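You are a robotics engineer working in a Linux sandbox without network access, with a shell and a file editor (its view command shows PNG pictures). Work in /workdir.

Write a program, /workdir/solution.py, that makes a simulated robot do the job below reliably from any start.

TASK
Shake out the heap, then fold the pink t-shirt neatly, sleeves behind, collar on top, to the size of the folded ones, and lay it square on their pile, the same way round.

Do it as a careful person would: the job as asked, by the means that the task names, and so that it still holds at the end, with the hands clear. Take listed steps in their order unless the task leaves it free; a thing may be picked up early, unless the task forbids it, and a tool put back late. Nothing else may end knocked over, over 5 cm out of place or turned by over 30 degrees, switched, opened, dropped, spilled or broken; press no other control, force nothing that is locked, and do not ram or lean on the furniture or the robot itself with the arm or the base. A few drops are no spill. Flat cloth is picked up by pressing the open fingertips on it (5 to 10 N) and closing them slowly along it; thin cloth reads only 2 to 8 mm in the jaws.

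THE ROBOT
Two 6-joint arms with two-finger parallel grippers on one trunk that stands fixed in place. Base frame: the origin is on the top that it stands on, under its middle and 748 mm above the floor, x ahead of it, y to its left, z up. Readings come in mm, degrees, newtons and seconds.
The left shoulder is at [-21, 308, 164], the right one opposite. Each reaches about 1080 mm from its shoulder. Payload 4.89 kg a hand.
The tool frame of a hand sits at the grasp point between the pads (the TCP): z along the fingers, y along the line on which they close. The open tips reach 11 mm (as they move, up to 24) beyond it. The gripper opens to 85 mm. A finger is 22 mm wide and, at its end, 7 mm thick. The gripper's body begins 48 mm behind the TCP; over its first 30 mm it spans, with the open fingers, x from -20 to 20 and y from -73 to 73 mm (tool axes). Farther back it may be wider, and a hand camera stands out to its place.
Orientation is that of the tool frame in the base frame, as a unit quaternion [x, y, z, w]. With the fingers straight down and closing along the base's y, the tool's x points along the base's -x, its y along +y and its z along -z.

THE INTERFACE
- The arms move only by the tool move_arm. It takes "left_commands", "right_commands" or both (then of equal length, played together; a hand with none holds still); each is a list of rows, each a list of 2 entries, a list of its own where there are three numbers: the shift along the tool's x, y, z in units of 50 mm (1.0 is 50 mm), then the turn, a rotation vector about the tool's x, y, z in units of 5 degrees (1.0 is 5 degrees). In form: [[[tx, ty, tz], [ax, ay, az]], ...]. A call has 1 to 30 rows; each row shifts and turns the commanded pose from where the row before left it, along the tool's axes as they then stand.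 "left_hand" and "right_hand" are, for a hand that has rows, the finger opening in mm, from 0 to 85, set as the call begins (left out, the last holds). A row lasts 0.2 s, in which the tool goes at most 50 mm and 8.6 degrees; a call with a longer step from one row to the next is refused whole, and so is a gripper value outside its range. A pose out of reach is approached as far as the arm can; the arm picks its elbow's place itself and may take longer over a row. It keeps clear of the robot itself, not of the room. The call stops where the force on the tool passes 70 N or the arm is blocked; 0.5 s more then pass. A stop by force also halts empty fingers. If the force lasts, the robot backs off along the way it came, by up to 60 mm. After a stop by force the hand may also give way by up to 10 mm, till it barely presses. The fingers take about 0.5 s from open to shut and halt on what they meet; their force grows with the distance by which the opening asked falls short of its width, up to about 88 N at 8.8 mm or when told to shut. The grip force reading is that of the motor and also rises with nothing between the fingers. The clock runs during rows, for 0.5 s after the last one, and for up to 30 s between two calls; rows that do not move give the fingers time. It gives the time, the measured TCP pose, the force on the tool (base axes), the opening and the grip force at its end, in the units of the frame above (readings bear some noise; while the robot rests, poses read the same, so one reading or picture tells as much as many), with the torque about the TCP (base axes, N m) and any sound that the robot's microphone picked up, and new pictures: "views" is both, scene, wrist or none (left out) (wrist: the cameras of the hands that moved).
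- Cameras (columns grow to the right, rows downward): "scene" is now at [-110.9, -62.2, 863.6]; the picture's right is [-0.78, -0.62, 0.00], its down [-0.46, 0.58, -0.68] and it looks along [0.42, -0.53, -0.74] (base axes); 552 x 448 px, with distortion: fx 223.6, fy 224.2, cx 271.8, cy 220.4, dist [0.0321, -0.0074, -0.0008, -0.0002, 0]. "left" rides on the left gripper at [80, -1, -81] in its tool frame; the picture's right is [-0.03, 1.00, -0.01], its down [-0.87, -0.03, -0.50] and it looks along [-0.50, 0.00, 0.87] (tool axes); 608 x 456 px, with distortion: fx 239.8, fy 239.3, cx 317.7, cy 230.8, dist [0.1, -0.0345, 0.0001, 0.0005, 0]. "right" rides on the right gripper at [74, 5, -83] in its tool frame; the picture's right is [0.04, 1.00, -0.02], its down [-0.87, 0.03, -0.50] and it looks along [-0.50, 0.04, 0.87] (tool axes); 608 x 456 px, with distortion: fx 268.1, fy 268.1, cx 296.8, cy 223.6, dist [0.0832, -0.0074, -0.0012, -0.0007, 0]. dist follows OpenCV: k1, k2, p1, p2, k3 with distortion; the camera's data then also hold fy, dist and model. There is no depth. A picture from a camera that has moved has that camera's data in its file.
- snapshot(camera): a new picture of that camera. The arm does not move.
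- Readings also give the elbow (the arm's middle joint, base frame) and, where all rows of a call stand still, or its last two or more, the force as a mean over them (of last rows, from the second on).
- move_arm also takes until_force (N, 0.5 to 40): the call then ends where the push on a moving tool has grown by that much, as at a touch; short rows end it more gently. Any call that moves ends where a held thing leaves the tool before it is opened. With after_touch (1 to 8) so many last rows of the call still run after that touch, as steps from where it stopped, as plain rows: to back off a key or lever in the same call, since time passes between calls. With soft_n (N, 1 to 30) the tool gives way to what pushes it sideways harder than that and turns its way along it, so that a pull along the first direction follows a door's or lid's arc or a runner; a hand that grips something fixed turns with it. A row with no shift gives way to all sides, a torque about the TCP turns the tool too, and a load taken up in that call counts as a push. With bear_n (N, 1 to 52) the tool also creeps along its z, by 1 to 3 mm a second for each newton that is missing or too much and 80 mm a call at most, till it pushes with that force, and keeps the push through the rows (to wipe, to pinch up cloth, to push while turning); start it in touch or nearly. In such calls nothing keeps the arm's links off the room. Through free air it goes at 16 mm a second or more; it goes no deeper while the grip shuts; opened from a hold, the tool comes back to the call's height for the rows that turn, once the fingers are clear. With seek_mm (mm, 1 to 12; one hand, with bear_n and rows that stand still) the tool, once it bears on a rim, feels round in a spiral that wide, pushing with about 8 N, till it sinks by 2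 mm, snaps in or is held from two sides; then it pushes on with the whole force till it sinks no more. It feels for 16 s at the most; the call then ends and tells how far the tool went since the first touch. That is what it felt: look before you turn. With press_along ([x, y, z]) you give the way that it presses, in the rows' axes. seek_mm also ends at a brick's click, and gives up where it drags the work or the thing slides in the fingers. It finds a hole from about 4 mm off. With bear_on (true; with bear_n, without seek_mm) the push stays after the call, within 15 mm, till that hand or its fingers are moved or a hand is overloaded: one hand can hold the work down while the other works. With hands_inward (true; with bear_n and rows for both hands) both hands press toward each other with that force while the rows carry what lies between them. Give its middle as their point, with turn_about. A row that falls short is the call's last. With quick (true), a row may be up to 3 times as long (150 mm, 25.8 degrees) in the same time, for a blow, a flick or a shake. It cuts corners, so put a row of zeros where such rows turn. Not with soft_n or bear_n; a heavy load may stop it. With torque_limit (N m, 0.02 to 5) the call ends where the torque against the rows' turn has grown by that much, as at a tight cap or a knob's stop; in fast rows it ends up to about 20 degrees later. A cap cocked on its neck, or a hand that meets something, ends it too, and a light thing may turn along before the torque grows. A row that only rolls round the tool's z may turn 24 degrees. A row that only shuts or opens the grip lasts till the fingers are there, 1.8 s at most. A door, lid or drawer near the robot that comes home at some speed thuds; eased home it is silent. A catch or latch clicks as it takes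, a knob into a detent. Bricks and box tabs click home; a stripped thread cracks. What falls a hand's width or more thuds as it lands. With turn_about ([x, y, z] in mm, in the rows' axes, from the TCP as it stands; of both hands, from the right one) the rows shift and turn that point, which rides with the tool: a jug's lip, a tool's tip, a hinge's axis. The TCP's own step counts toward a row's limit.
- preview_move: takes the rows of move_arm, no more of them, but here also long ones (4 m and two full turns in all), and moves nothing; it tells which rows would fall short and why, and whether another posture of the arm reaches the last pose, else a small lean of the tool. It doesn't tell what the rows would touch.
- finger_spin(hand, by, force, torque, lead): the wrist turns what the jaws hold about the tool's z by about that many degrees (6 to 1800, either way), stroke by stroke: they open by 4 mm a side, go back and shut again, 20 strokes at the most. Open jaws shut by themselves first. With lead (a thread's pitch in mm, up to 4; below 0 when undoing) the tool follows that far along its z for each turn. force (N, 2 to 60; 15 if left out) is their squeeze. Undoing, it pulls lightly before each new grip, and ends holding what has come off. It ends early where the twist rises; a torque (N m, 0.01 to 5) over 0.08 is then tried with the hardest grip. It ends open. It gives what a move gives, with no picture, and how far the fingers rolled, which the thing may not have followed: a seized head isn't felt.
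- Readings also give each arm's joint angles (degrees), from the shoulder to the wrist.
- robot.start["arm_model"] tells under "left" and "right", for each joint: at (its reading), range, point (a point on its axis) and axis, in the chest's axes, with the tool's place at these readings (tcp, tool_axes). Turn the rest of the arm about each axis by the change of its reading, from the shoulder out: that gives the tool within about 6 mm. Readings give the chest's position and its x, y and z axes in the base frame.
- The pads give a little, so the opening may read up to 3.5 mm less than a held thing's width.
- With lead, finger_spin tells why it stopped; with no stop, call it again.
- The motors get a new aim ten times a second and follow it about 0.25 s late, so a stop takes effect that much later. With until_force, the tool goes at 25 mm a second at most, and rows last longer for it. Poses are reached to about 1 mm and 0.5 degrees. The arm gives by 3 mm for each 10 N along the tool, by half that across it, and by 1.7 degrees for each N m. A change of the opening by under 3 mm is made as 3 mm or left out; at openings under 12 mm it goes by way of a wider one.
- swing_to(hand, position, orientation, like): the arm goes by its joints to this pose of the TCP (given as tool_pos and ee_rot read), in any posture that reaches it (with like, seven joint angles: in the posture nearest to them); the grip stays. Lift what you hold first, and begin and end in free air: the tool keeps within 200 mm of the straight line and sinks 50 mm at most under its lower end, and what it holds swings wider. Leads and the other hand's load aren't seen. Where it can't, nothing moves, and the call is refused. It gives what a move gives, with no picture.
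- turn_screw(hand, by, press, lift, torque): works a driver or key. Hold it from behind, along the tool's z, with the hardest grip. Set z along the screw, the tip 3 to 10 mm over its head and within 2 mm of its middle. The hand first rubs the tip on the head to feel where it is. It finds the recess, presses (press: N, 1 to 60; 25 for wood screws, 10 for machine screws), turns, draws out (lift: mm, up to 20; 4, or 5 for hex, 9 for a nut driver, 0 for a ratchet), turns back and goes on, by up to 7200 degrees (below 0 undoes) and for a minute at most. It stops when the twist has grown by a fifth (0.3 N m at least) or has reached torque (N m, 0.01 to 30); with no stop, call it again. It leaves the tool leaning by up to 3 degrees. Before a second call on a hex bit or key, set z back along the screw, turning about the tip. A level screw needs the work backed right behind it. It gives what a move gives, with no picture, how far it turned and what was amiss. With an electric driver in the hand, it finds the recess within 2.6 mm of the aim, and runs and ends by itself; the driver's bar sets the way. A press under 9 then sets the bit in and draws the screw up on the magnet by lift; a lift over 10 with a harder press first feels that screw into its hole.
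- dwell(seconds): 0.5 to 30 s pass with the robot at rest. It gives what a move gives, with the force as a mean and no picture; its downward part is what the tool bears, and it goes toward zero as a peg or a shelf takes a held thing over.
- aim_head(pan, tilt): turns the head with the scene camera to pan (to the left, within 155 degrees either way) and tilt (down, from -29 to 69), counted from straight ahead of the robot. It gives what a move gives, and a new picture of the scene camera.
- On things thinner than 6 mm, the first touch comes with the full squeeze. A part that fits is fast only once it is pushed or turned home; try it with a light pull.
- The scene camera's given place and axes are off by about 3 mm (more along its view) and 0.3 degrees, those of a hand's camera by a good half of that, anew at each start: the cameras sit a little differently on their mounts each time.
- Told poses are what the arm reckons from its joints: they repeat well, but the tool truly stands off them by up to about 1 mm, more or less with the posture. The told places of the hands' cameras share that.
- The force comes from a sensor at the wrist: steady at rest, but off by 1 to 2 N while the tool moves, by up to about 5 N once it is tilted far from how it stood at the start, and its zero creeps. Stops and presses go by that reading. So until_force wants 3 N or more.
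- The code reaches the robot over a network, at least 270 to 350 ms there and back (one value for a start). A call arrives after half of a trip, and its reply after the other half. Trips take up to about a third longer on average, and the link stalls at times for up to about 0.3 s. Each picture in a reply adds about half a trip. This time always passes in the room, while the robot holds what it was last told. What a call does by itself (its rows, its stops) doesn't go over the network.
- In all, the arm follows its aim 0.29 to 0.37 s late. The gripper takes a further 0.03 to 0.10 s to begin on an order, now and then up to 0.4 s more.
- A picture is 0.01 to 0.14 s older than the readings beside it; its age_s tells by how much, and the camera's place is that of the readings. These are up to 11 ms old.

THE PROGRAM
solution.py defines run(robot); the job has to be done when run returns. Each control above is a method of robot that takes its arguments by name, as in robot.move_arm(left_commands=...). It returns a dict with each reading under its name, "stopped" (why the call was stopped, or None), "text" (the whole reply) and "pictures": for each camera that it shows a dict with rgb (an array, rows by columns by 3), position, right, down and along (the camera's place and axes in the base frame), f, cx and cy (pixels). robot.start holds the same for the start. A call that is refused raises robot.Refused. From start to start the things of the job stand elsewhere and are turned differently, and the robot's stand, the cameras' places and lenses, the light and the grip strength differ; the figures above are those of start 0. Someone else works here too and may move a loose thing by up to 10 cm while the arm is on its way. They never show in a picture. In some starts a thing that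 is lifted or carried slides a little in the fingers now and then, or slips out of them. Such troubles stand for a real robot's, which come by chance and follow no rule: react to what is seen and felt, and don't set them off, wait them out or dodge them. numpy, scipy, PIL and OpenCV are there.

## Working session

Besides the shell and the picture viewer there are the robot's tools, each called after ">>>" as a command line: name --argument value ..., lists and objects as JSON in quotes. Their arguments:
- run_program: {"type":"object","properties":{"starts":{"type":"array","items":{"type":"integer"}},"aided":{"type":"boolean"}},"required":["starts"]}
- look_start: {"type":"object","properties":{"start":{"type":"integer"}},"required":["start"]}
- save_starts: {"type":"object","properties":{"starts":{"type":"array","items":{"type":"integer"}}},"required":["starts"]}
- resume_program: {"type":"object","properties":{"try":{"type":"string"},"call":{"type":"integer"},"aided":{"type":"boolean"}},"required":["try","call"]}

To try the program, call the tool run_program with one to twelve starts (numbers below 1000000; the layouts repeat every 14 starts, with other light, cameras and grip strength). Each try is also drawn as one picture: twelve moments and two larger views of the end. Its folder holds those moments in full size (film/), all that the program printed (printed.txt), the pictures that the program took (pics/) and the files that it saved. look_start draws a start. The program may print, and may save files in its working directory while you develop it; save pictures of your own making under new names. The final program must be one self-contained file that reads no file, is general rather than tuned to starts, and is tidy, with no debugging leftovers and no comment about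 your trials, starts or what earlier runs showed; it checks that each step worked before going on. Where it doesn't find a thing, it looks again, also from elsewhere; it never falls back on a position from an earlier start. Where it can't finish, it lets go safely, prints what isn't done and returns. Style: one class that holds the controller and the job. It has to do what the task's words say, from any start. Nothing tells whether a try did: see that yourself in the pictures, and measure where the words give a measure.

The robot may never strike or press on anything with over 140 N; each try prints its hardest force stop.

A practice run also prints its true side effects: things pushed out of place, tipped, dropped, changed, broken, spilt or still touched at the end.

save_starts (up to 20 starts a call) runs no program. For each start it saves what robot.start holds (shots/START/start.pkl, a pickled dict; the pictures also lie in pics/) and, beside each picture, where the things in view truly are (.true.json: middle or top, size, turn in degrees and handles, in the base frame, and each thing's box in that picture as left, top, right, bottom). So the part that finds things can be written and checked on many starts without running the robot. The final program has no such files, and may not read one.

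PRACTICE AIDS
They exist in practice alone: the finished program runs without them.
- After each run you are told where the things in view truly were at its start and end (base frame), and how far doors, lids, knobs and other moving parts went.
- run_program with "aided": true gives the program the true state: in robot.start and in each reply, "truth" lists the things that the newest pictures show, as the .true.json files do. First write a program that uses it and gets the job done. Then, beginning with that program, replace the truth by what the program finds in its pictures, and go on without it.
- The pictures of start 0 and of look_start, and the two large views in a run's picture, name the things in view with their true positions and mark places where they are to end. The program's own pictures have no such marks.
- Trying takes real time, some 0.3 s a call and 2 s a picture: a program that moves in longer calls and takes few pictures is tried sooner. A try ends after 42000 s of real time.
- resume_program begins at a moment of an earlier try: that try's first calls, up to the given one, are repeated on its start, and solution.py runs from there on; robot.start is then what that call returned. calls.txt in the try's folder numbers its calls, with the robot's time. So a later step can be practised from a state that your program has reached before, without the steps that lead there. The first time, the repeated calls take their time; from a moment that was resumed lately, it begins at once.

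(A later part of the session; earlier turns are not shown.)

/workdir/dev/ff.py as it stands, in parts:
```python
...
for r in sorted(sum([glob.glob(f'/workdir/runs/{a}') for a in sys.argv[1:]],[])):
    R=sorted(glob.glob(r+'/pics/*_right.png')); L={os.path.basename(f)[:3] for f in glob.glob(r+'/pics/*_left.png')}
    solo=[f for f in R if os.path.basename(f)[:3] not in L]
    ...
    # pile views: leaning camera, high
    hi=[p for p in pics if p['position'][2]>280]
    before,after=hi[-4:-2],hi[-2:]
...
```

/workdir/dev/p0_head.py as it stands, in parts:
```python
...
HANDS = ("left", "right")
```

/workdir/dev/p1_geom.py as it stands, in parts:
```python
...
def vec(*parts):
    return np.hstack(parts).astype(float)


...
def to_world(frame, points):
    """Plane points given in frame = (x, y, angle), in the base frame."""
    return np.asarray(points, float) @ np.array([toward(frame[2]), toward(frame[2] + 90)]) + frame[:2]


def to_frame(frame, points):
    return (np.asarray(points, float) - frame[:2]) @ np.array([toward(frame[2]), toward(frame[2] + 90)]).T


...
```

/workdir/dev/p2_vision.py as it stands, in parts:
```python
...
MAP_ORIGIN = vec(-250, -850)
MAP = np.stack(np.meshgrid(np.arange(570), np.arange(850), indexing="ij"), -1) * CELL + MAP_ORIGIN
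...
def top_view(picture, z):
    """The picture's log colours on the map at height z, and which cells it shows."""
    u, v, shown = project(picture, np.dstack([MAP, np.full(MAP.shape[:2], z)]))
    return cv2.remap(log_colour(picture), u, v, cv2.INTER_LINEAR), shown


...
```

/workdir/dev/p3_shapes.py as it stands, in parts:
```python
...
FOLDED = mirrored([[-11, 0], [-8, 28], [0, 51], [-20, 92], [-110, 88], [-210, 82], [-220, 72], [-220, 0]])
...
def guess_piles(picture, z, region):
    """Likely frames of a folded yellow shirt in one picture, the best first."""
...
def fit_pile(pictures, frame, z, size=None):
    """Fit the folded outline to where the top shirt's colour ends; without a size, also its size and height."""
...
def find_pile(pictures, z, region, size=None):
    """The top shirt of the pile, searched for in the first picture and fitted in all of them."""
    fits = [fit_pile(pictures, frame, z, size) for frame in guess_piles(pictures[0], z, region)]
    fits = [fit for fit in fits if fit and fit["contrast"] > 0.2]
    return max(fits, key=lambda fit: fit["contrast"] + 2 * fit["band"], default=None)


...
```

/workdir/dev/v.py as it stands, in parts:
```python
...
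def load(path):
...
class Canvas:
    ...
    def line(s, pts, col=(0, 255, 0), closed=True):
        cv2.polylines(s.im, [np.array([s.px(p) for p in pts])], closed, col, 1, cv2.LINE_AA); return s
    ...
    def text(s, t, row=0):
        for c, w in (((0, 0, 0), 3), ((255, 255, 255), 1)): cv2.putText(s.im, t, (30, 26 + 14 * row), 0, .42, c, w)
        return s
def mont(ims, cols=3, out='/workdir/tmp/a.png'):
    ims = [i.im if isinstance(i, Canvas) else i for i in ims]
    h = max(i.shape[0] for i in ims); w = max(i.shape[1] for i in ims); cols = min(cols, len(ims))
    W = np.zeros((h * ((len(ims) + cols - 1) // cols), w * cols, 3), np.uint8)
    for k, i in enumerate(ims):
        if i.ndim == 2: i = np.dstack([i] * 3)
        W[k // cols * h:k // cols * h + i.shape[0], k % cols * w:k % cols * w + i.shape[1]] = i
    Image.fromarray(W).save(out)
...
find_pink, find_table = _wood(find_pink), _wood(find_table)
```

View /workdir/tmp/a.png

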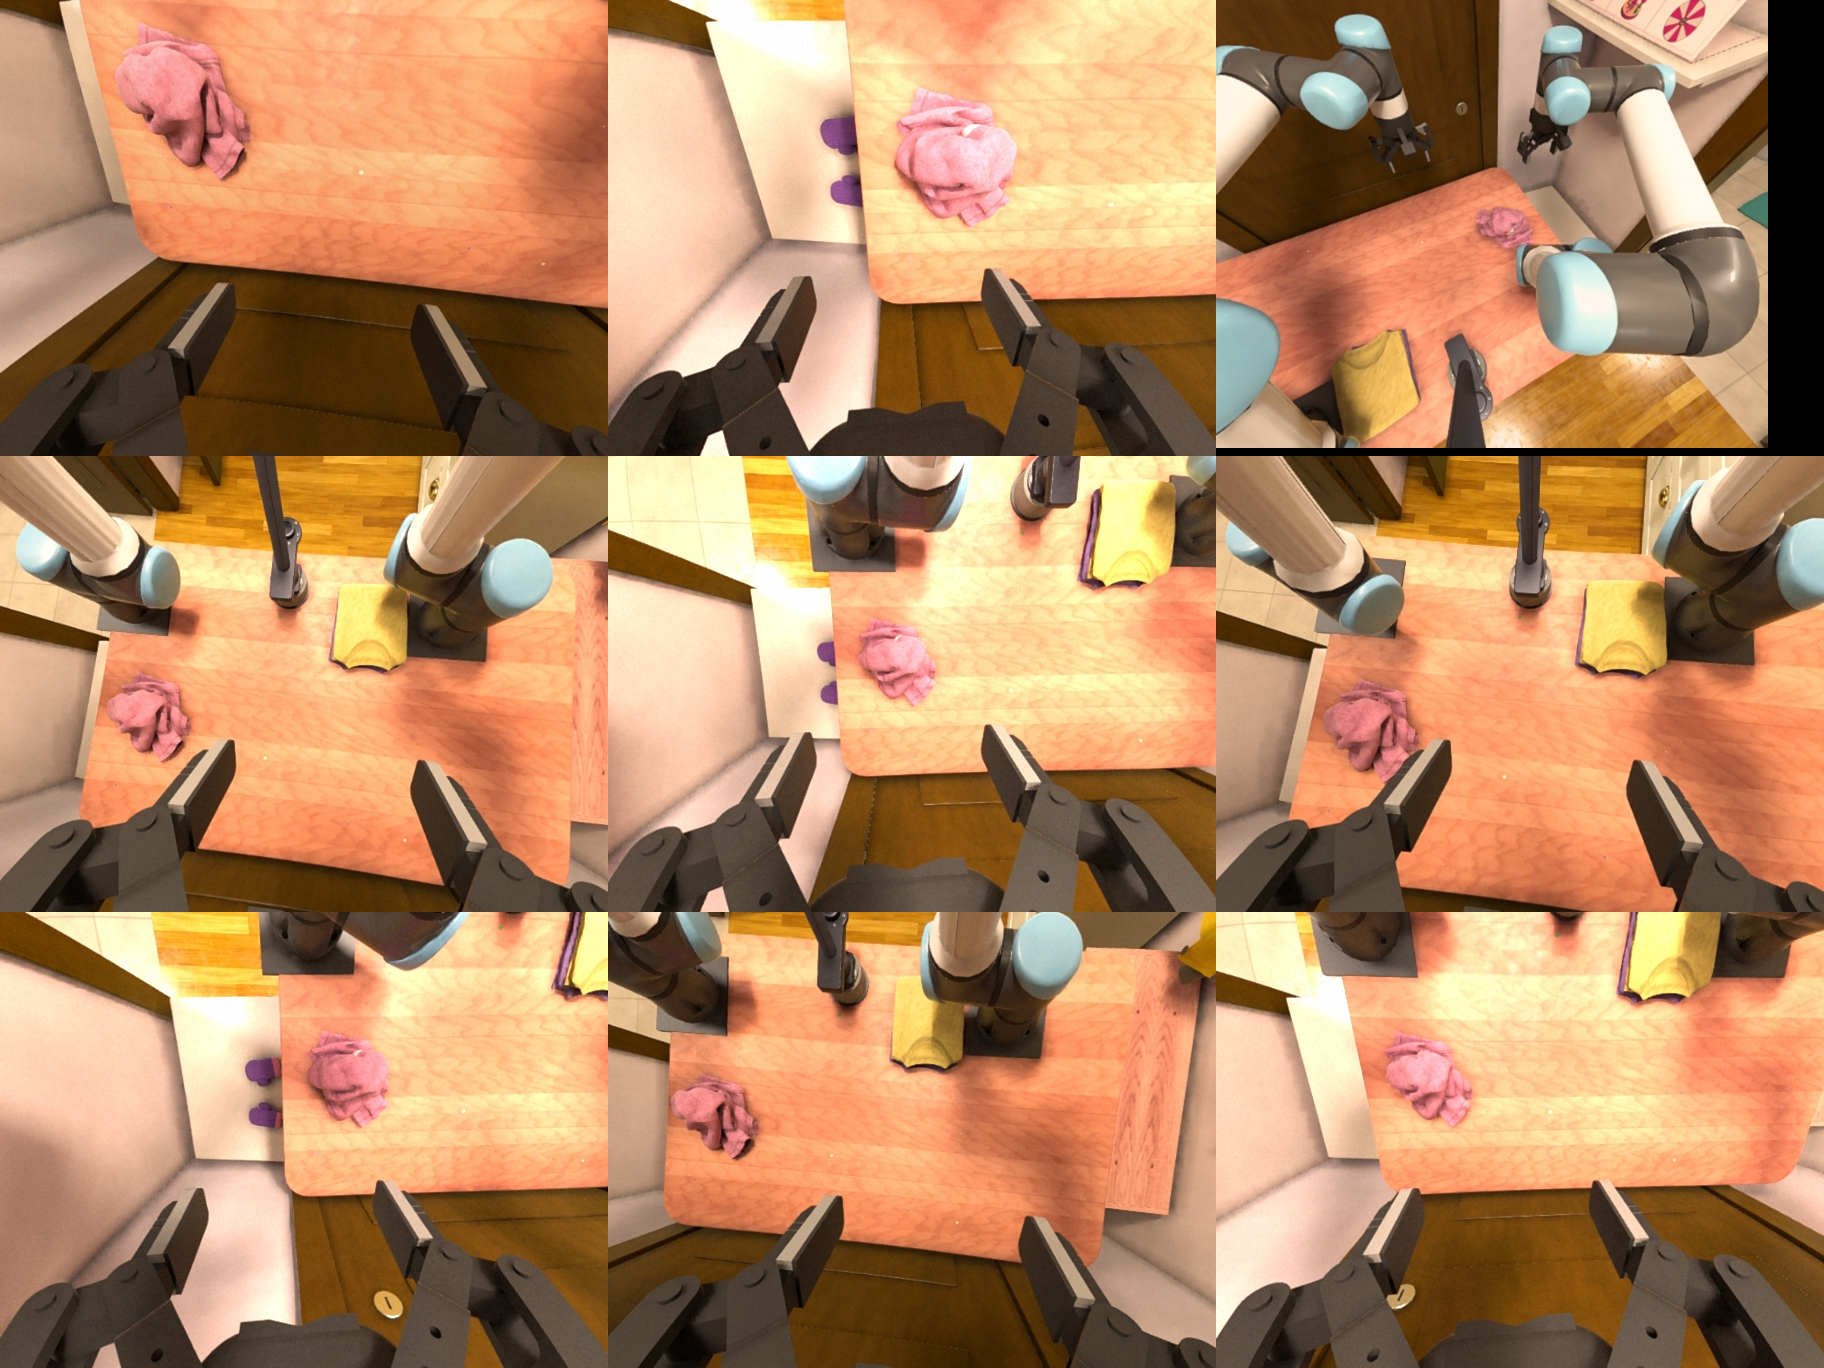

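```bash
cd /workdir/dev; python3 - <<'EOF'
from v import *
for n in ('001','002','004'):
    pics=[load(f'027_start155/pics/{n}_{h}') for h in HANDS]
    t=find_table(pics,-4)
    local = to_frame(t, MAP)
    top=(local[..., 0] < 4) & (local[..., 0] > -780) & (local[..., 1] > -4) & (local[..., 1] < 1100)
    p=find_pile(pics[:1],24,top,vec(1,1))
    print(n,'table',t,'pile',p and (p['frame'],p['contrast']),[q['wood'].round(2).tolist() for q in pics])
    for sub in (pics,pics[:1],pics[1:]):
        c=find_pink(sub,0,top)
        print('   ',c and (c['middle'],c['area']))
    for q in pics:
        col,sh=top_view(q,10)
        m=np.linalg.norm(MAP-[371,-324],axis=-1)<45
        m2=np.linalg.norm(MAP-[100,225],axis=-1)<45
        print('   heap',np.median(col[m],axis=0).round(2).tolist(),'pile',np.median(col[m2],axis=0).round(2).tolist())
EOF
```

```text
001 table [ 688. -488.    0.] pile None [[-0.3199999928474426, -0.36000001430511475, 5.400000095367432], [-0.12999999523162842, -0.3199999928474426, 5.5]]
    (array([ 375.6, -328.3]), np.float64(29364.0))
    (array([ 370.7, -344.3]), np.float64(31468.0))
    (array([ 375.1, -326.4]), np.float64(30280.0))
   heap [-0.5600000023841858, -0.019999999552965164, 5.210000038146973] pile [-0.07000000029802322, -0.6399999856948853, 5.53000020980835]
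   heap [-0.36000001430511475, 0.03999999910593033, 5.380000114440918] pile [-0.0, -0.4300000071525574, 5.570000171661377]
002 table [ 685.7 -489.    -0.8] pile None [[-0.4000000059604645, -0.36000001430511475, 5.349999904632568], [-0.1899999976158142, -0.33000001311302185, 5.46999979019165]]
    (array([ 377.4, -324.5]), np.float64(30256.0))
    (array([ 355.6, -356.4]), np.float64(24660.0))
    (array([ 375.6, -321.7]), np.float64(31608.0))
   heap [-0.5799999833106995, -0.009999999776482582, 5.130000114440918] pile [-0.10999999940395355, -0.6499999761581421, 5.510000228881836]
   heap [-0.6000000238418579, 0.03999999910593033, 5.190000057220459] pile [0.0, -0.2199999988079071, 2.9600000381469727]
004 table [ 696. -488.    0.] pile None [[-0.41999998688697815, -0.36000001430511475, 5.340000152587891], [-0.18000000715255737, -0.3199999928474426, 5.480000019073486]]
    (array([ 373.6, -332.7]), np.float64(28052.0))
    (array([ 371.8, -348.4]), np.float64(33752.0))
    (array([ 376.8, -328.1]), np.float64(30024.0))
   heap [-0.6299999952316284, -0.029999999329447746, 4.889999866485596] pile [-0.23999999463558197, -0.7599999904632568, 5.309999942779541]
   heap [-0.3700000047683716, 0.03999999910593033, 5.380000114440918] pile [-0.0, -0.5799999833106995, 5.559999942779541]
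```

```bash
cd /workdir/dev; python3 - <<'EOF'
from v import *
ims=[]
for n in ('001','002','004'):
    pics=[load(f'027_start155/pics/{n}_{h}') for h in HANDS]
    t=find_table(pics,-4)
    local = to_frame(t, MAP)
    top=(local[..., 0] < 4) & (local[..., 0] > -780) & (local[..., 1] > -4) & (local[..., 1] < 1100)
    g=guess_piles(pics[0],24,top)
    print(n,g,[ (lambda f: f and (f['frame'],round(f['contrast'],2)))(fit_pile(pics[:1],f,24,vec(1,1))) for f in g+[vec(202,227,2)]])
    colours, shown = top_view(pics[0], 24)
    colours = cv2.GaussianBlur(colours * np.float32([1.6, 0.8, 0.45]), (0, 0), 1.5)[::2, ::2]
    mean = cv2.blur(colours[..., :2], (27, 27))
    spread = np.sqrt(np.maximum(cv2.blur(colours[..., :2] ** 2, (27, 27)) - mean ** 2, 0).sum(axis=-1))
    i,j=((vec(92,224)-MAP_ORIGIN)/4).astype(int)
    print(mean[i,j].round(2).tolist(),spread[i,j].round(3))
    c=Canvas(pics[0],24,x=(-150,500),y=(-200,500),mm=1.5)
    for f in g: c.line(to_world(f,FOLDED))
    ims.append(c)
mont(ims)
EOF
ls; cat fin.sh; ls ../shots | wc -l
```

```text
001 [array([196.6, 213.5, 174. ]), array([423.4, 150.5,  -6. ])] [(array([207.5, 180. , 173.2]), np.float64(0.16)), (array([430.4, 155.2,  -6.8]), np.float64(0.14)), (array([208.2, 229. ,   3.6]), np.float64(0.18))]
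[-0.20000000298023224, -0.5400000214576721] 0.156
002 [array([ 85.5,  84.6, -84. ]), array([ 29.3, 290.5, 114. ])] [(array([ 75.4, 128.5, -94.2]), np.float64(0.18)), (array([ 77.8, 260.4,  93.9]), np.float64(0.12)), (array([205.6, 228. ,   2.7]), np.float64(0.22))]
[-0.23999999463558197, -0.5400000214576721] 0.113
004 [array([450.5,  76.6, -96. ]), array([462., 312.,  90.])] [(array([462.6,  65.3, -86.6]), np.float64(0.12)), (array([435. , 296.2,  99.6]), np.float64(0.11)), (array([203.6, 226.1,   4.4]), np.float64(0.21))]
[-0.33000001311302185, -0.5699999928474426] 0.13
cal.py
cal2.py
cb.py
cb2.py
co.py
co2.py
devbase.py
dr.py
dry.py
dry2.py
dry3.py
dryall.sh
dryf.py
dryr.sh
dsum.sh
e1.py
e2.py
e3.py
ed.py
fake.py
ff.py
fin.py
fin.sh
fo.py
fv.py
fz.py
gl.py
hf.py
hf2.py
hm.py
hm2.py
hr.py
hv.py
jf.py
lib.py
lk.py
mk.sh
mont.py
nk.py
off.py
old
old_p5.txt
p0_head.py
p1_geom.py
p2_vision.py
p3_shapes.py
p5_job.py
p9_run.py
pc.py
pf.py
ph.py
pz.py
rg.py
rs.py
sh.sh
sl.py
sm.py
st.py
state.py
sv.py
t1.py
t10.py
t11.py
t12.py
t13.py
t14.py
t2.py
t3.py
t4.py
t5.py
t6.py
t7.py
t8.py
t9.py
tb.py
tr.py
v.py
wp.py
x1.py
x10.py
x11.py
x12.py
x13.py
x14.py
x15.py
x2.py
x3.py
x4.py
x5.py
x6.py
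x7.py
x8.py
x9.py
ys.sh
#!/bin/bash
cd /workdir/dev; cat p[0-9]_*.py | grep -v 'self\.note(' > ../solution.py; python3 -m py_compile ../solution.py && wc -l ../solution.py; python3 -m pyflakes ../solution.py 2>/dev/null; tail -4 ../solution.py
20
```

View /workdir/tmp/a.png

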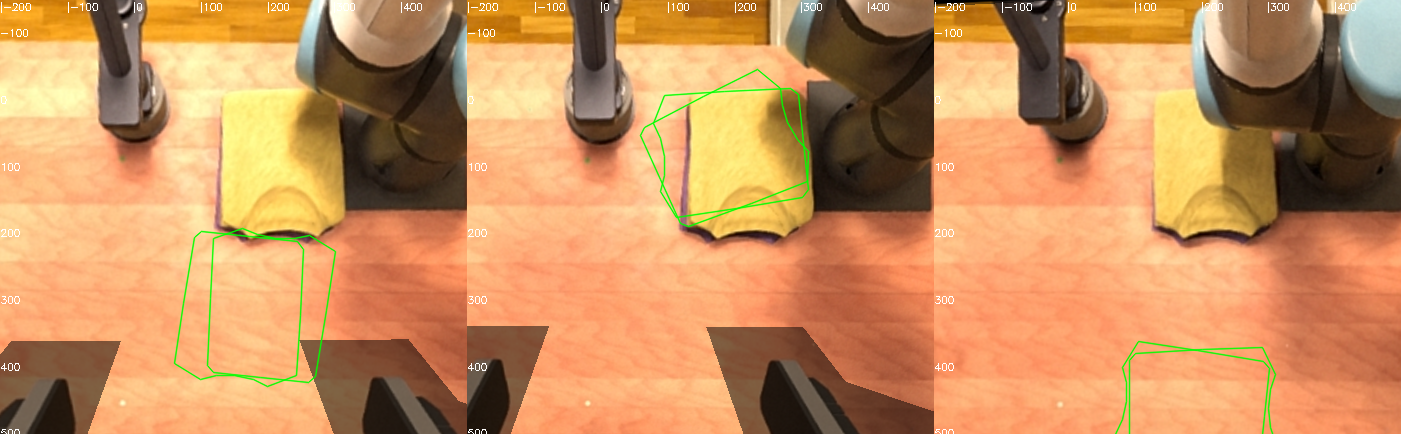

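```bash
cd /workdir/dev; python3 ff.py '027_start15[689]' '027_start1[678]*'; cp ../tmp/a.png ../tmp/b.png; python3 - <<'EOF'
from v import *
r='/workdir/runs/027_start162'
ims=[]
for f in sorted(glob.glob(r+'/pics/*_right.png')):
    n=os.path.basename(f)[:3]; p=load(f); l=f.replace('right','left')
    if p['position'][2]<280: continue
    ps=[p]+([load(l)] if os.path.exists(l) else [])
    ims.append(Canvas(ps,0,x=(-50,750),y=(-650,450),mm=3.6,grid=200).text(n))
print(len(ims)); mont(ims,6)
EOF
```

```text
027_start156 pile [211.9 264.8  39.4] z 33 size [216.5 183.6] pink [213.7 187.5] edges [8.1 3.5 5.3 7.4] collar -10 
027_start158 pile [209.7 207.   -4.7] z 28 size [217.3 188.4] pink [227.  189.5] edges [-0.  -3.2  9.8 -2.1] collar -8 
027_start159 pile [201.  257.   42.1] z 32 size [218.3 186.2] pink [217.3 187.8] edges [ 5.5 -1.1  4.5  0.6] collar 6 
027_start160 pile [303.7  38.4  -1.4] z 26 size [222.3 188.1] pink [234.3 190.5] edges [-10.   -9.4   2.   -7. ] collar 18 
027_start162 pile [179.2 198.3  84. ] z 28 size [219.9 186.6] pink [212.4 188.8] edges [-0.6 -5.1 -8.1 -2.9] collar 6 
027_start164 pile [205.1 185.3   8. ] z 32 size [218.1 185.8] pink [209.1 188.9] edges [ 4.9 -8.1 -4.1 -5. ] collar 16 
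027_start165 pile [118.5 192.1   4.3] z 31 size [221.4 185.3] pink [224.  188.6] edges [ 0.6 -6.2  3.2 -2.9] collar 22 
027_start166 pile [149.7 158.9 -10.7] z 24 size [218.4 184.4] pink [213.7 165.6] edges [  5.2   6.4   0.5 -12.5] collar -4 
027_start167 pile [280.6 261.4  32.9] z 29 size [215.4 184.6] pink [217.7 185.5] edges [ 1.3 -6.3  3.6 -5.4] collar 4 
027_start172 pile [206.3 202.7  -4.6] z 33 size [219.9 184.2] pink [218.4 185.5] edges [ 3.9 -3.   2.4 -1.7] collar -2 
027_start180 pile [151.  160.9 -10.3] z 21 size [219.6 189.1] pink [232.4 199.3] edges [-13.5 -10.8  -0.8  -0.6] collar 12 
38
```

View /workdir/tmp/b.png

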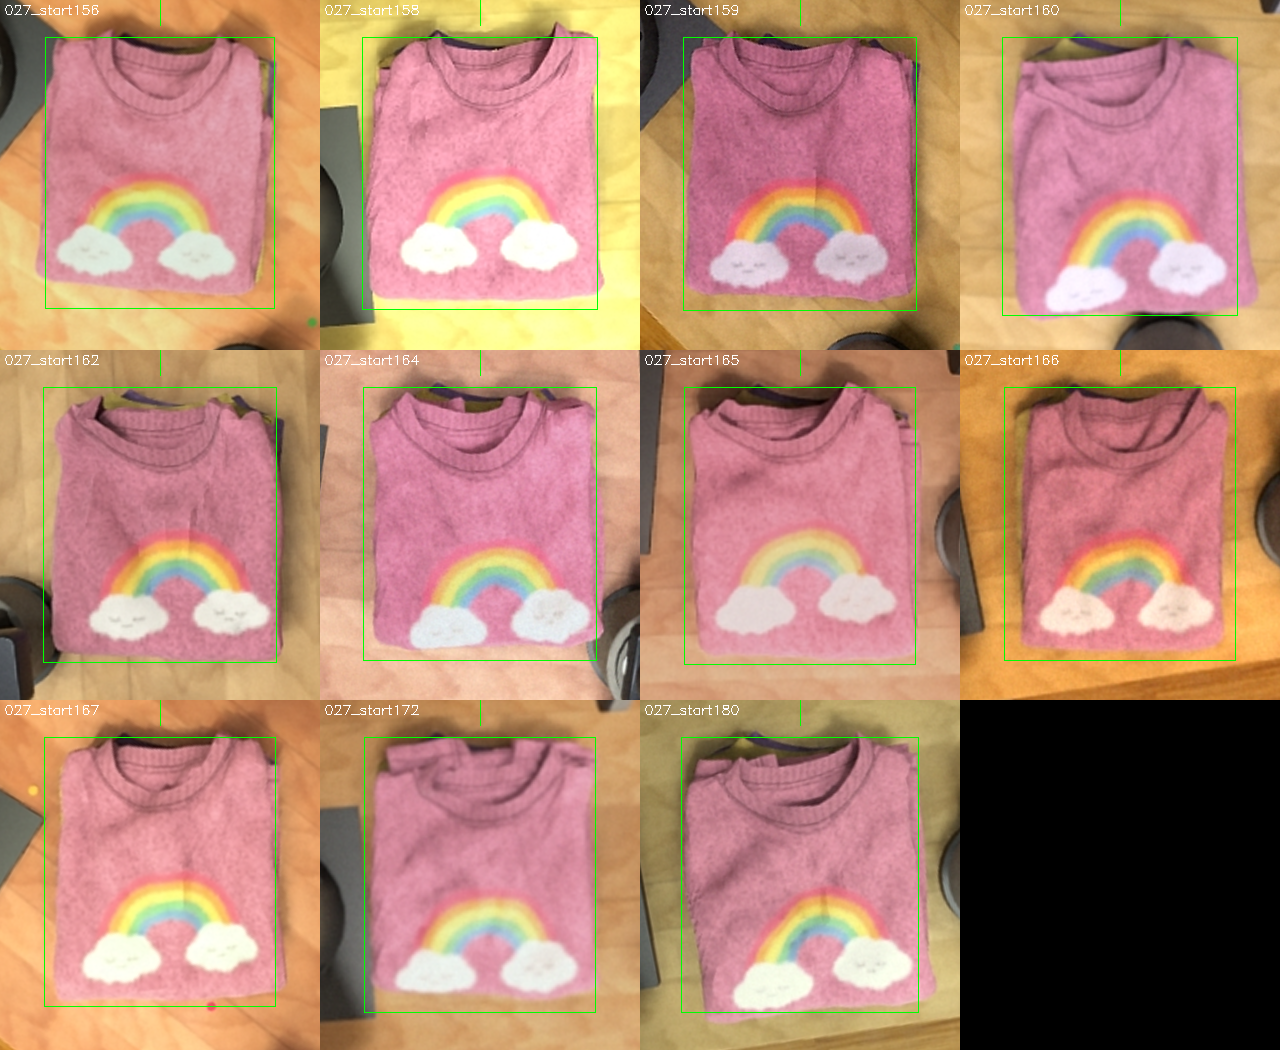

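View /workdir/tmp/a.png

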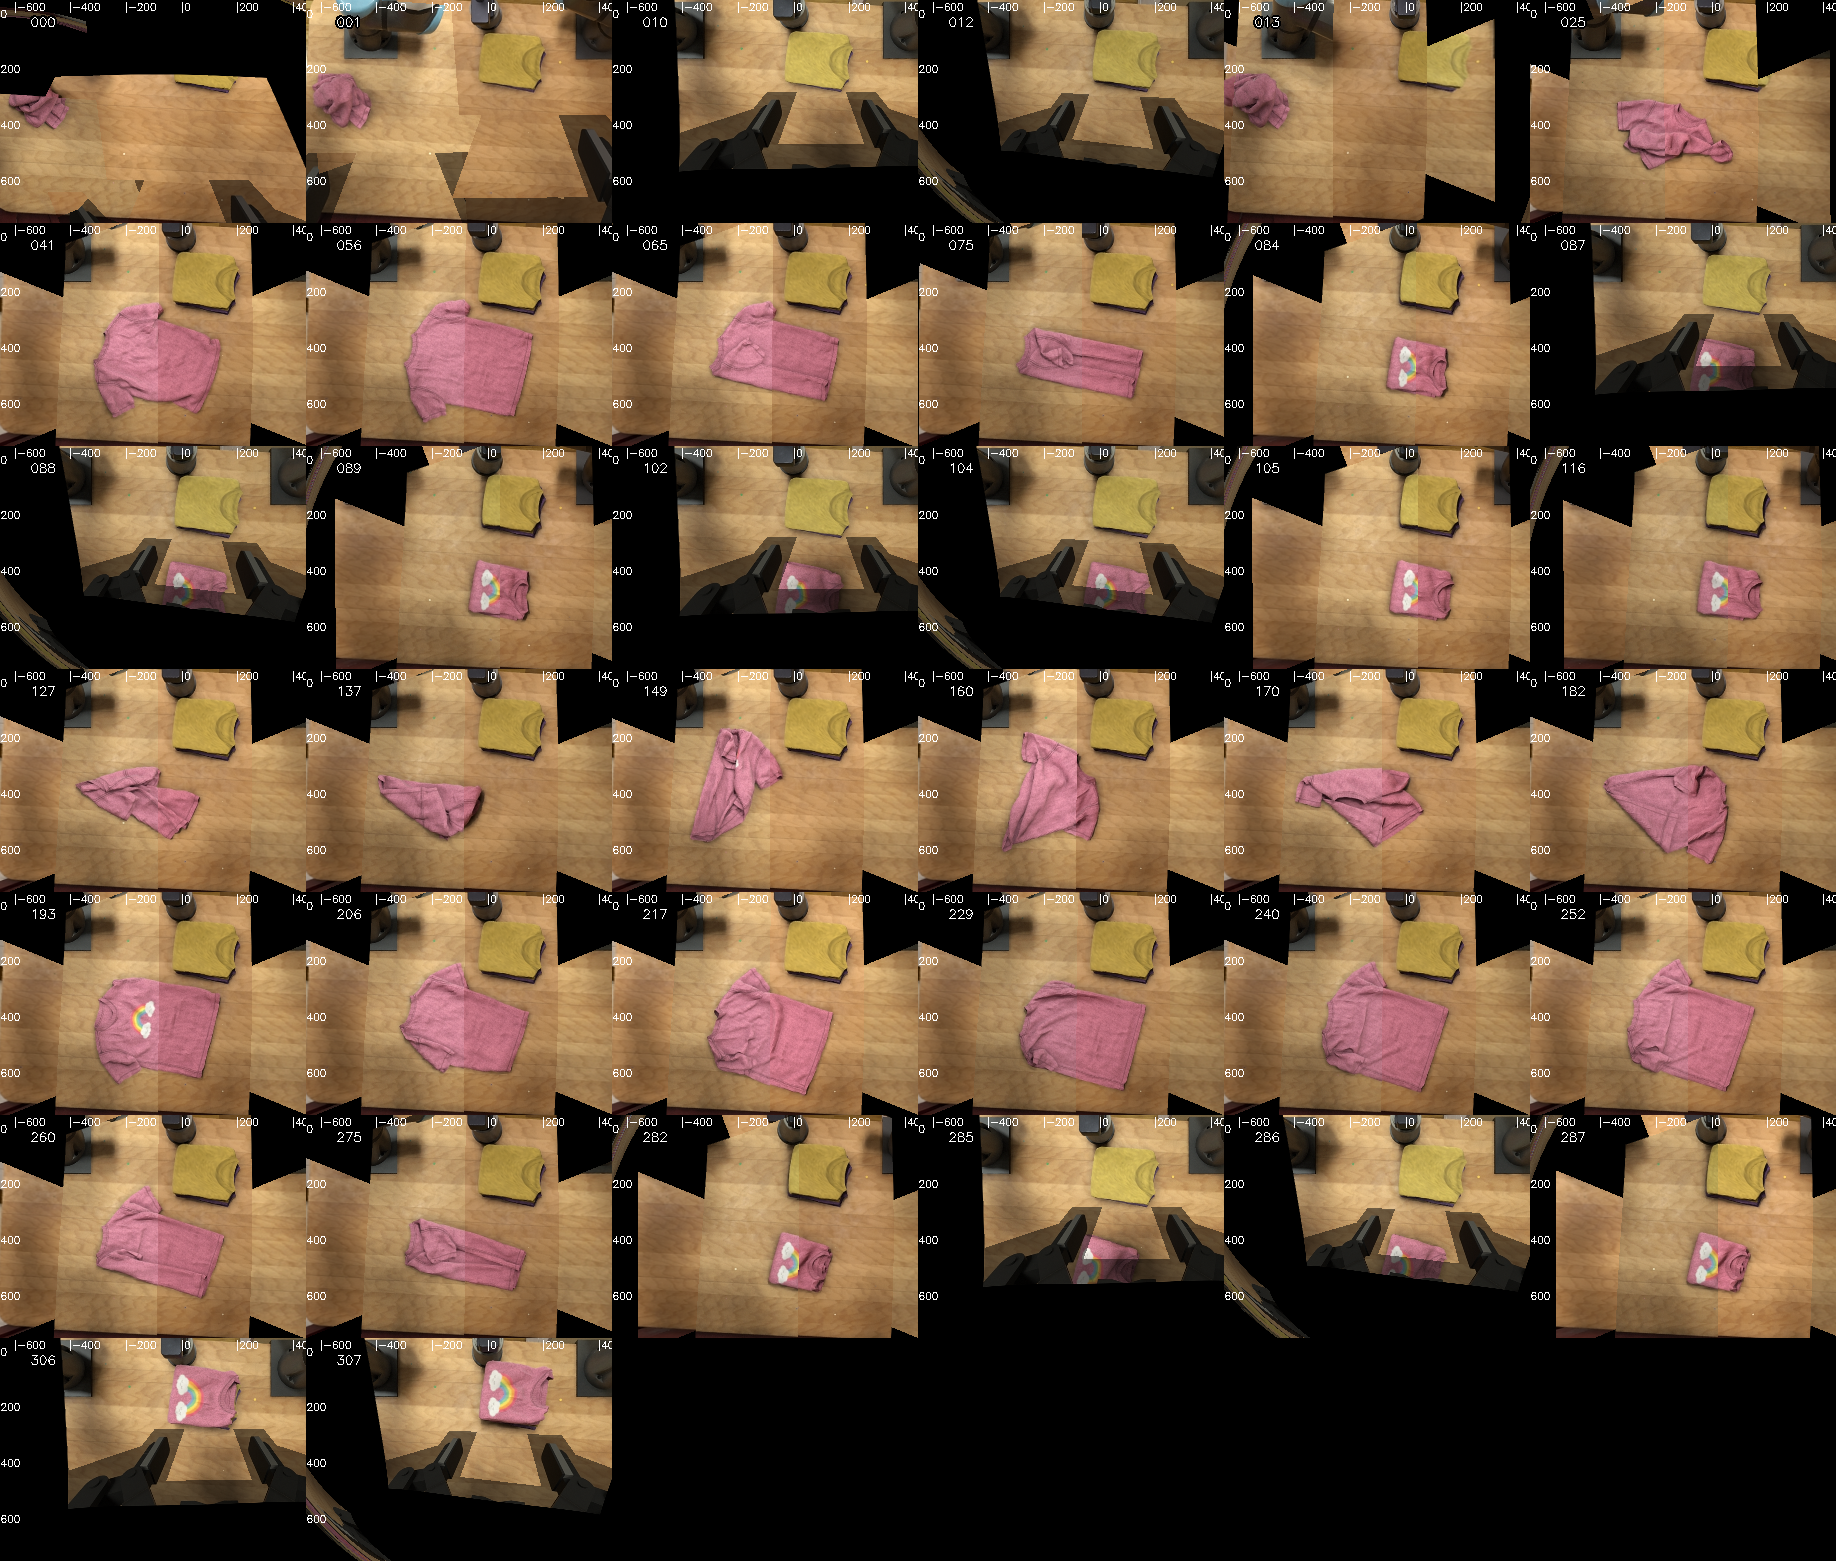

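```bash
cd /workdir/dev; ls ../runs/027_start162; sed -n 68,110p ../runs/027_start162/calls.txt | cut -c1-150 | tr '\n' ';'; ls ../runs/027_start162/pics | grep png | tr '\n' ' '; cat x11.py; cat mk.sh; cat devbase.py; cat ed.py
```

```text
calls.txt
film
film.png
pics
printed.txt
solution.py
68 255.3 s move_arm;69 256.9 s move_arm;70 258.5 s move_arm;71 264.5 s move_arm;72 267.1 s move_arm;73 271.5 s move_arm;74 276.4 s move_arm;75 282.6 s move_arm;76 284.7 s move_arm;77 289.4 s move_arm;78 294.1 s move_arm;79 298.6 s move_arm;80 301.1 s move_arm;81 302.7 s move_arm;82 308.7 s move_arm;83 315.6 s move_arm;84 318.9 s move_arm;85 321.6 s move_arm;86 326.3 s move_arm;87 330.9 s move_arm;88 335.6 s move_arm;89 338.1 s move_arm;90 339.8 s move_arm;91 341.4 s move_arm;92 348.3 s move_arm;93 351.7 s move_arm;94 354.5 s move_arm;95 359.1 s move_arm;96 363.7 s move_arm;97 368.5 s move_arm;98 371.0 s move_arm;99 372.6 s move_arm;100 374.2 s move_arm;101 381.2 s move_arm;102 384.2 s move_arm;103 387.0 s move_arm;104 391.8 s move_arm;105 402.1 s move_arm;106 405.0 s move_arm;107 406.6 s move_arm;108 409.4 s move_arm;109 414.2 s move_arm;110 416.4 s move_arm;000_left.png 000_right.png 000_scene.png 001_left.png 001_right.png 010_right.png 012_right.png 013_left.png 013_right.png 016_right.png 025_left.png 025_right.png 027_left.png 027_right.png 041_left.png 041_right.png 043_left.png 043_right.png 056_left.png 056_right.png 057_left.png 057_right.png 065_left.png 065_right.png 067_left.png 067_right.png 075_left.png 075_right.png 076_left.png 076_right.png 084_left.png 084_right.png 087_right.png 088_right.png 089_left.png 089_right.png 090_left.png 090_right.png 102_right.png 104_right.png 105_left.png 105_right.png 107_right.png 116_left.png 116_right.png 118_right.png 127_left.png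 127_right.png 129_right.png 137_left.png 137_right.png 138_left.png 138_right.png 149_left.png 149_right.png 150_left.png 150_right.png 160_left.png 160_right.png 163_right.png 170_left.png 170_right.png 173_right.png 182_left.png 182_right.png 183_left.png 183_right.png 193_left.png 193_right.png 194_left.png 194_right.png 206_left.png 206_right.png 207_left.png 207_right.png 217_left.png 217_right.png 218_left.png 218_right.png 229_left.png 229_right.png 230_left.png 230_right.png 240_left.png 240_right.png 241_left.png 241_right.png 252_left.png 252_right.png 253_left.png 253_right.png 260_left.png 260_right.png 261_left.png 261_right.png 275_left.png 275_right.png 276_left.png 276_right.png 282_left.png 282_right.png 285_right.png 286_right.png 287_left.png 287_right.png 288_left.png 288_right.png 306_right.png 307_right.png class Test(Dev):
    def send(self, **order):
        if time.time() - self.t0 > 9000: raise RuntimeError("out of time")
        Dev.send(self, **order)
def run(robot):
    j = Test(robot)
    try:
        j.work()
    except Exception:
        say(traceback.format_exc())
#!/bin/bash
cd /workdir/dev; cat p[0-9]_*.py devbase.py "$@" > ../solution.py; python3 -m py_compile ../solution.py && date


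import time, pickle, traceback
np.set_printoptions(precision=1, suppress=True, linewidth=200)
def say(*a):
    with open("log.txt", "a") as f:
        print(*a, file=f)
def short(v):
    if isinstance(v, dict): return {k: short(x) for k, x in v.items() if k not in ("mask", "outline", "paths", "seen", "pictures")}
    if isinstance(v, (list, tuple)): return [short(x) for x in v]
    if isinstance(v, np.ndarray): return (v.round(2).tolist() if np.abs(np.nan_to_num(v)).max(initial=0) < 3 else np.nan_to_num(v).round(0).astype(int).tolist()) if v.size < 25 else f"<{len(v)}>"
    if isinstance(v, (float, np.floating)): return round(float(v), 2)
    if isinstance(v, np.generic): return v.item()
    return v
class Dev(ShirtFolder):
    n = 0
    t0 = time.time()
    def send(self, **order):
        hs = [h for h in HANDS if h + "_commands" in order]
        if any(self.holds(h) for h in hs) and not any(k in order for k in ("bear_n", "quick", "left_hand", "right_hand")): order["views"] = "wrist"
        before = self.reading
        try:
            ShirtFolder.send(self, **order)
        finally:
            self.n += self.reading is not before
            r = self.reading
            say(f"[{self.n} t={r['time_s']:.1f} real={time.time()-self.t0:.0f}] rows={len(order[hs[0]+'_commands'])}", {k: v for k, v in order.items() if "commands" not in k}, "STOP " + r["stopped"] if r["stopped"] else "")
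            for h in hs:
                say("    ", h, self.pose(h).round(0).astype(int).tolist(), "F", r[h + "_contact_force"], "gap", r[h + "_finger_gap"], r[h + "_finger_force"], "j", np.round(r[h + "_joint angles"]).astype(int).tolist())
            for line in r["text"].split("\n"):
                if line and not line.startswith(("time_s", "left_", "right_", "left joints allow", "right joints allow", "chest", "head pan")): say("     TEXT", line[:300])
            for t in r.get("truth", []) or []:
                f = lambda v: np.round(v).astype(int).tolist()
                if "pink" in t["name"]:
                    say("      T c", f(t["centre"]), "own", f(t.get("own_corners", [])), "neck", f(t.get("neck", [])), "open", t.get("lies_open"), "top", t["top_z"])
    def note(self, tag, **kw):
        say(f"NOTE {self.n} {tag}", short(kw))
        pics = self.pictures() if self.reading.get("pictures") else []
        state = {k: v for k, v in self.__dict__.items() if k not in ("robot", "reading")}
        if tag in ("look", "hover", "final", "pile"):
            pickle.dump({"kw": kw, "pics": pics, "state": state, "truth": self.reading.get("truth")}, open(f"n{self.n:03d}_{tag}.pkl", "wb"))
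    def view_pile(self):
        pics = ShirtFolder.view_pile(self)
        state = {k: v for k, v in self.__dict__.items() if k not in ("robot", "reading")}
        pickle.dump({"kw": {}, "pics": pics, "state": state, "truth": self.reading.get("truth")}, open(f"n{self.n:03d}_view.pkl", "wb"))
        return pics
    def head(self):
        try:
            self.robot.aim_head(pan=20, tilt=62); self.n += 1
        except self.robot.Refused: pass
    def layout(self):
        tab = [(209,167,-10),(202,227,2),(213,265,40),(278,110,-29),(207,206,-4),(200,259,42),(301,35,-1),(205,223,5),(179,198,84),(219,214,2),(211,183,8),(122,197,5),(149,161,-10),(279,261,34)]
        return int(np.argmin(np.abs((np.array(tab) - self.pile["frame"]) * [1, 1, 2]).sum(1)))
    def still_there(self, cloth):
        ok = ShirtFolder.still_there(self, cloth)
        if not ok: self.note("MOVED")
        return ok
class Ed:
    def __init__(s,f): s.f=f; s.s=open(f).read()
    def rep(s,a,b,n=1):
        assert s.s.count(a)==n,(s.s.count(a),a); s.s=s.s.replace(a,b); return s
    def sub(s,a,b,new):
        i=s.s.index(a); j=s.s.index(b,i); s.s=s.s[:i]+new+s.s[j:]; return s
    def save(s): open(s.f,'w').write(s.s)
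```

```bash
cd /workdir/dev; cat ../runs/027_start162/pics/090_left.json; echo; wc -l ../runs/027_start162/calls.txt; sed -n 55,100p ../runs/027_start162/calls.txt | awk '{printf "%s:%.1f(+%.1f) ",$1,$2,$2-p; p=$2}'; echo; for f in x12.py x13.py x14.py x15.py state.py st.py; do echo "== $f"; cat $f | cut -c1-220 | head -40; done; python3 - <<'EOF'
from v import *
r='/workdir/runs/027_start162/pics/'
mont([np.array(Image.open(r+f+'.png').convert('RGB')) for f in ('089_left','089_right','090_left','090_right','105_left','105_right')],2)
EOF
```

```text
{"position": [328.9, 147.0, 205.9], "right": [0.2082, 0.976, -0.0628], "down": [0.804, -0.1342, 0.5794], "along": [0.557, -0.1712, -0.8127], "f": 270.8, "cx": 311.5, "cy": 216.5, "fy": 271.1, "dist": [0.0955, -0.0218, 0.0009, -0.0004, 0], "model": "radial", "age_s": 0.025}
258 ../runs/027_start162/calls.txt
55:207.7(+207.7) 56:209.3(+1.6) 57:211.7(+2.4) 58:216.1(+4.4) 59:218.8(+2.7) 60:222.9(+4.1) 61:227.6(+4.7) 62:231.6(+4.0) 63:233.7(+2.1) 64:238.6(+4.9) 65:249.8(+11.2) 66:252.2(+2.4) 67:253.8(+1.6) 68:255.3(+1.5) 69:256.9(+1.6) 70:258.5(+1.6) 71:264.5(+6.0) 72:267.1(+2.6) 73:271.5(+4.4) 74:276.4(+4.9) 75:282.6(+6.2) 76:284.7(+2.1) 77:289.4(+4.7) 78:294.1(+4.7) 79:298.6(+4.5) 80:301.1(+2.5) 81:302.7(+1.6) 82:308.7(+6.0) 83:315.6(+6.9) 84:318.9(+3.3) 85:321.6(+2.7) 86:326.3(+4.7) 87:330.9(+4.6) 88:335.6(+4.7) 89:338.1(+2.5) 90:339.8(+1.7) 91:341.4(+1.6) 92:348.3(+6.9) 93:351.7(+3.4) 94:354.5(+2.8) 95:359.1(+4.6) 96:363.7(+4.6) 97:368.5(+4.8) 98:371.0(+2.5) 99:372.6(+1.6) 100:374.2(+1.6) 
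== x12.py
import sys
class Test(Dev):
    fault = None
    count = 0
    def survey(self):
        Dev.survey(self)
        self.k = k = self.layout()
        self.fault = {2: ("shake_out", -7, 2, ["left"]), 4: ("stack", -10, 1, ["right"]), 10: ("shake_out", -6, 1, HANDS), 3: ("fold", 2, 2, ["left"])}.get(k)
        P.update(hlean=36 if k % 2 else 30)
        say("LAYOUT", k, P)
    def carry(self, paths, first, last, **options):
        if self.fault and self.fault[:2] == (sys._getframe(1).f_code.co_name, first):
            self.count += 1
            if self.count == self.fault[2]:
                hands, self.fault = self.fault[3], None
                self.note("FORCED")
                self.move({h: [self.pose(h)] * 5 + [self.pose(h) + vec(0, 0, 25, 0, 0, 0)] for h in hands}, opening=40)
                self.move({h: [self.pose(h)] for h in hands}, opening=0)
        Dev.carry(self, paths, first, last, **options)
    def send(self, **order):
        if time.time() - self.t0 > 9000: raise RuntimeError("out of time")
        Dev.send(self, **order)
    def inspect(self):
        Dev.inspect(self)
        pile = self.pile["frame"]; yaw = pile[2] if abs(pile[2]) < 60 else pile[2] - 90
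        path = []
        for x, y in ((-175, -22), (-175, 22), (-125, 22), (-125, -22), (-70, -22), (-70, 22), (-25, 0)):
            on = self.ease("right", vec(to_world(pile, [x, y]), self.pile["z"] + 9 + (14 if self.k % 3 else 7), yaw, 0, 0))
            path += [on + vec(0, 0, 45, 0, 0, 0), on, on, on + vec(0, 0, 45, 0, 0, 0)]
        self.travel({"right": path[0] + vec(0, 0, 60, 0, 0, 0)})
        self.move({"right": path[:3]}, step=22.0)
        self.move({"right": path[3:]}, step=22.0)
        self.view_pile()
def run(robot):
    j = Test(robot)
    j.head()
    try:
        j.work()
    except Exception:
        say(traceback.format_exc())
== x13.py
def run(robot):
    j = Dev(robot)
    try:
        j.survey(); j.draw_out(); j.find_neck(j.look()["outline"])
    except Exception:
        say(traceback.format_exc())
== x14.py
def run(robot):
    j = Dev(robot)
    try:
        j.work()
    except Exception:
        say(traceback.format_exc())
== x15.py

class Test(Dev):
    def send(self, **order):
        order["views"] = "wrist"
        Dev.send(self, **order)
        for t in self.reading.get("truth") or []:
            say("      Y", t["name"][:14], t["centre"], t["corners"], t["top_z"])
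def run(robot):
    j = Test(robot)
    paths = {h: np.array(p) for h, p in {'left': [[374.01797933707195, 198.42517820442413, 113.20041399586003, -11.006417579441347, -9.816058051768698, 1.9091894417021362], [374.01797933707195, 198.42517820442413, 4.2004
    j.floor = -6.7995860041399645; j.table = np.array([630.2672764717221, -630.4499664596057, -6.75]); j.place = np.array([330.0, -220.0, -108.0])
    j.pile = dict(frame=np.array([209.79620688599394, 168.58341135878737, -9.761724381935426]), size=np.array([0.9644964769719487, 1.008439814768254]), z=18.421287257032066)
    j.wood = {h: np.array(w) for h, w in {'left': [-0.24122834205627441, -0.43597015738487244, 5.315639972686768], 'right': [-0.18800070881843567, -0.49015912413597107, 5.20503568649292]}.items()}
    for p in paths.values(): p[-10:, 2] += 9 * np.clip(np.arange(10) / 7, 0, 1)
    try:
        j.carry(paths, -10, -6, step=20.0)
        j.carry(paths, -6, -2, step=20.0)
        j.let_go(paths)
        j.pat()
        j.view_pile()
    except Exception:
        say(traceback.format_exc())
== state.py
STATE = {'floor': -8.5, 'table': np.array([643.544, -533.677, -2.25]), 'pile': {'frame': np.array([148.978, 161.022, -10.152]), 'size': np.array([0.973, 0.997]), 'z': 25.663206298570955, 'contrast': 0.5527243119531033, '
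== st.py
"""st.py run : python source restoring the state of the last note of that run"""
import sys,glob,pickle,numpy as np
f=sorted(glob.glob(f'/workdir/runs/{sys.argv[1]}/n{sys.argv[2] if len(sys.argv)>2 else ""}*.pkl'))[-1]
s=pickle.load(open(f,'rb'))['state']
def lit(v):
    if isinstance(v,dict): return '{'+', '.join(f'{k!r}: {lit(x)}' for k,x in v.items())+'}'
    if isinstance(v,np.ndarray): return f'np.array({v.round(3).tolist()})'
    if isinstance(v,np.generic): return repr(v.item())
    return repr(v)
print('STATE =',lit(s))
```

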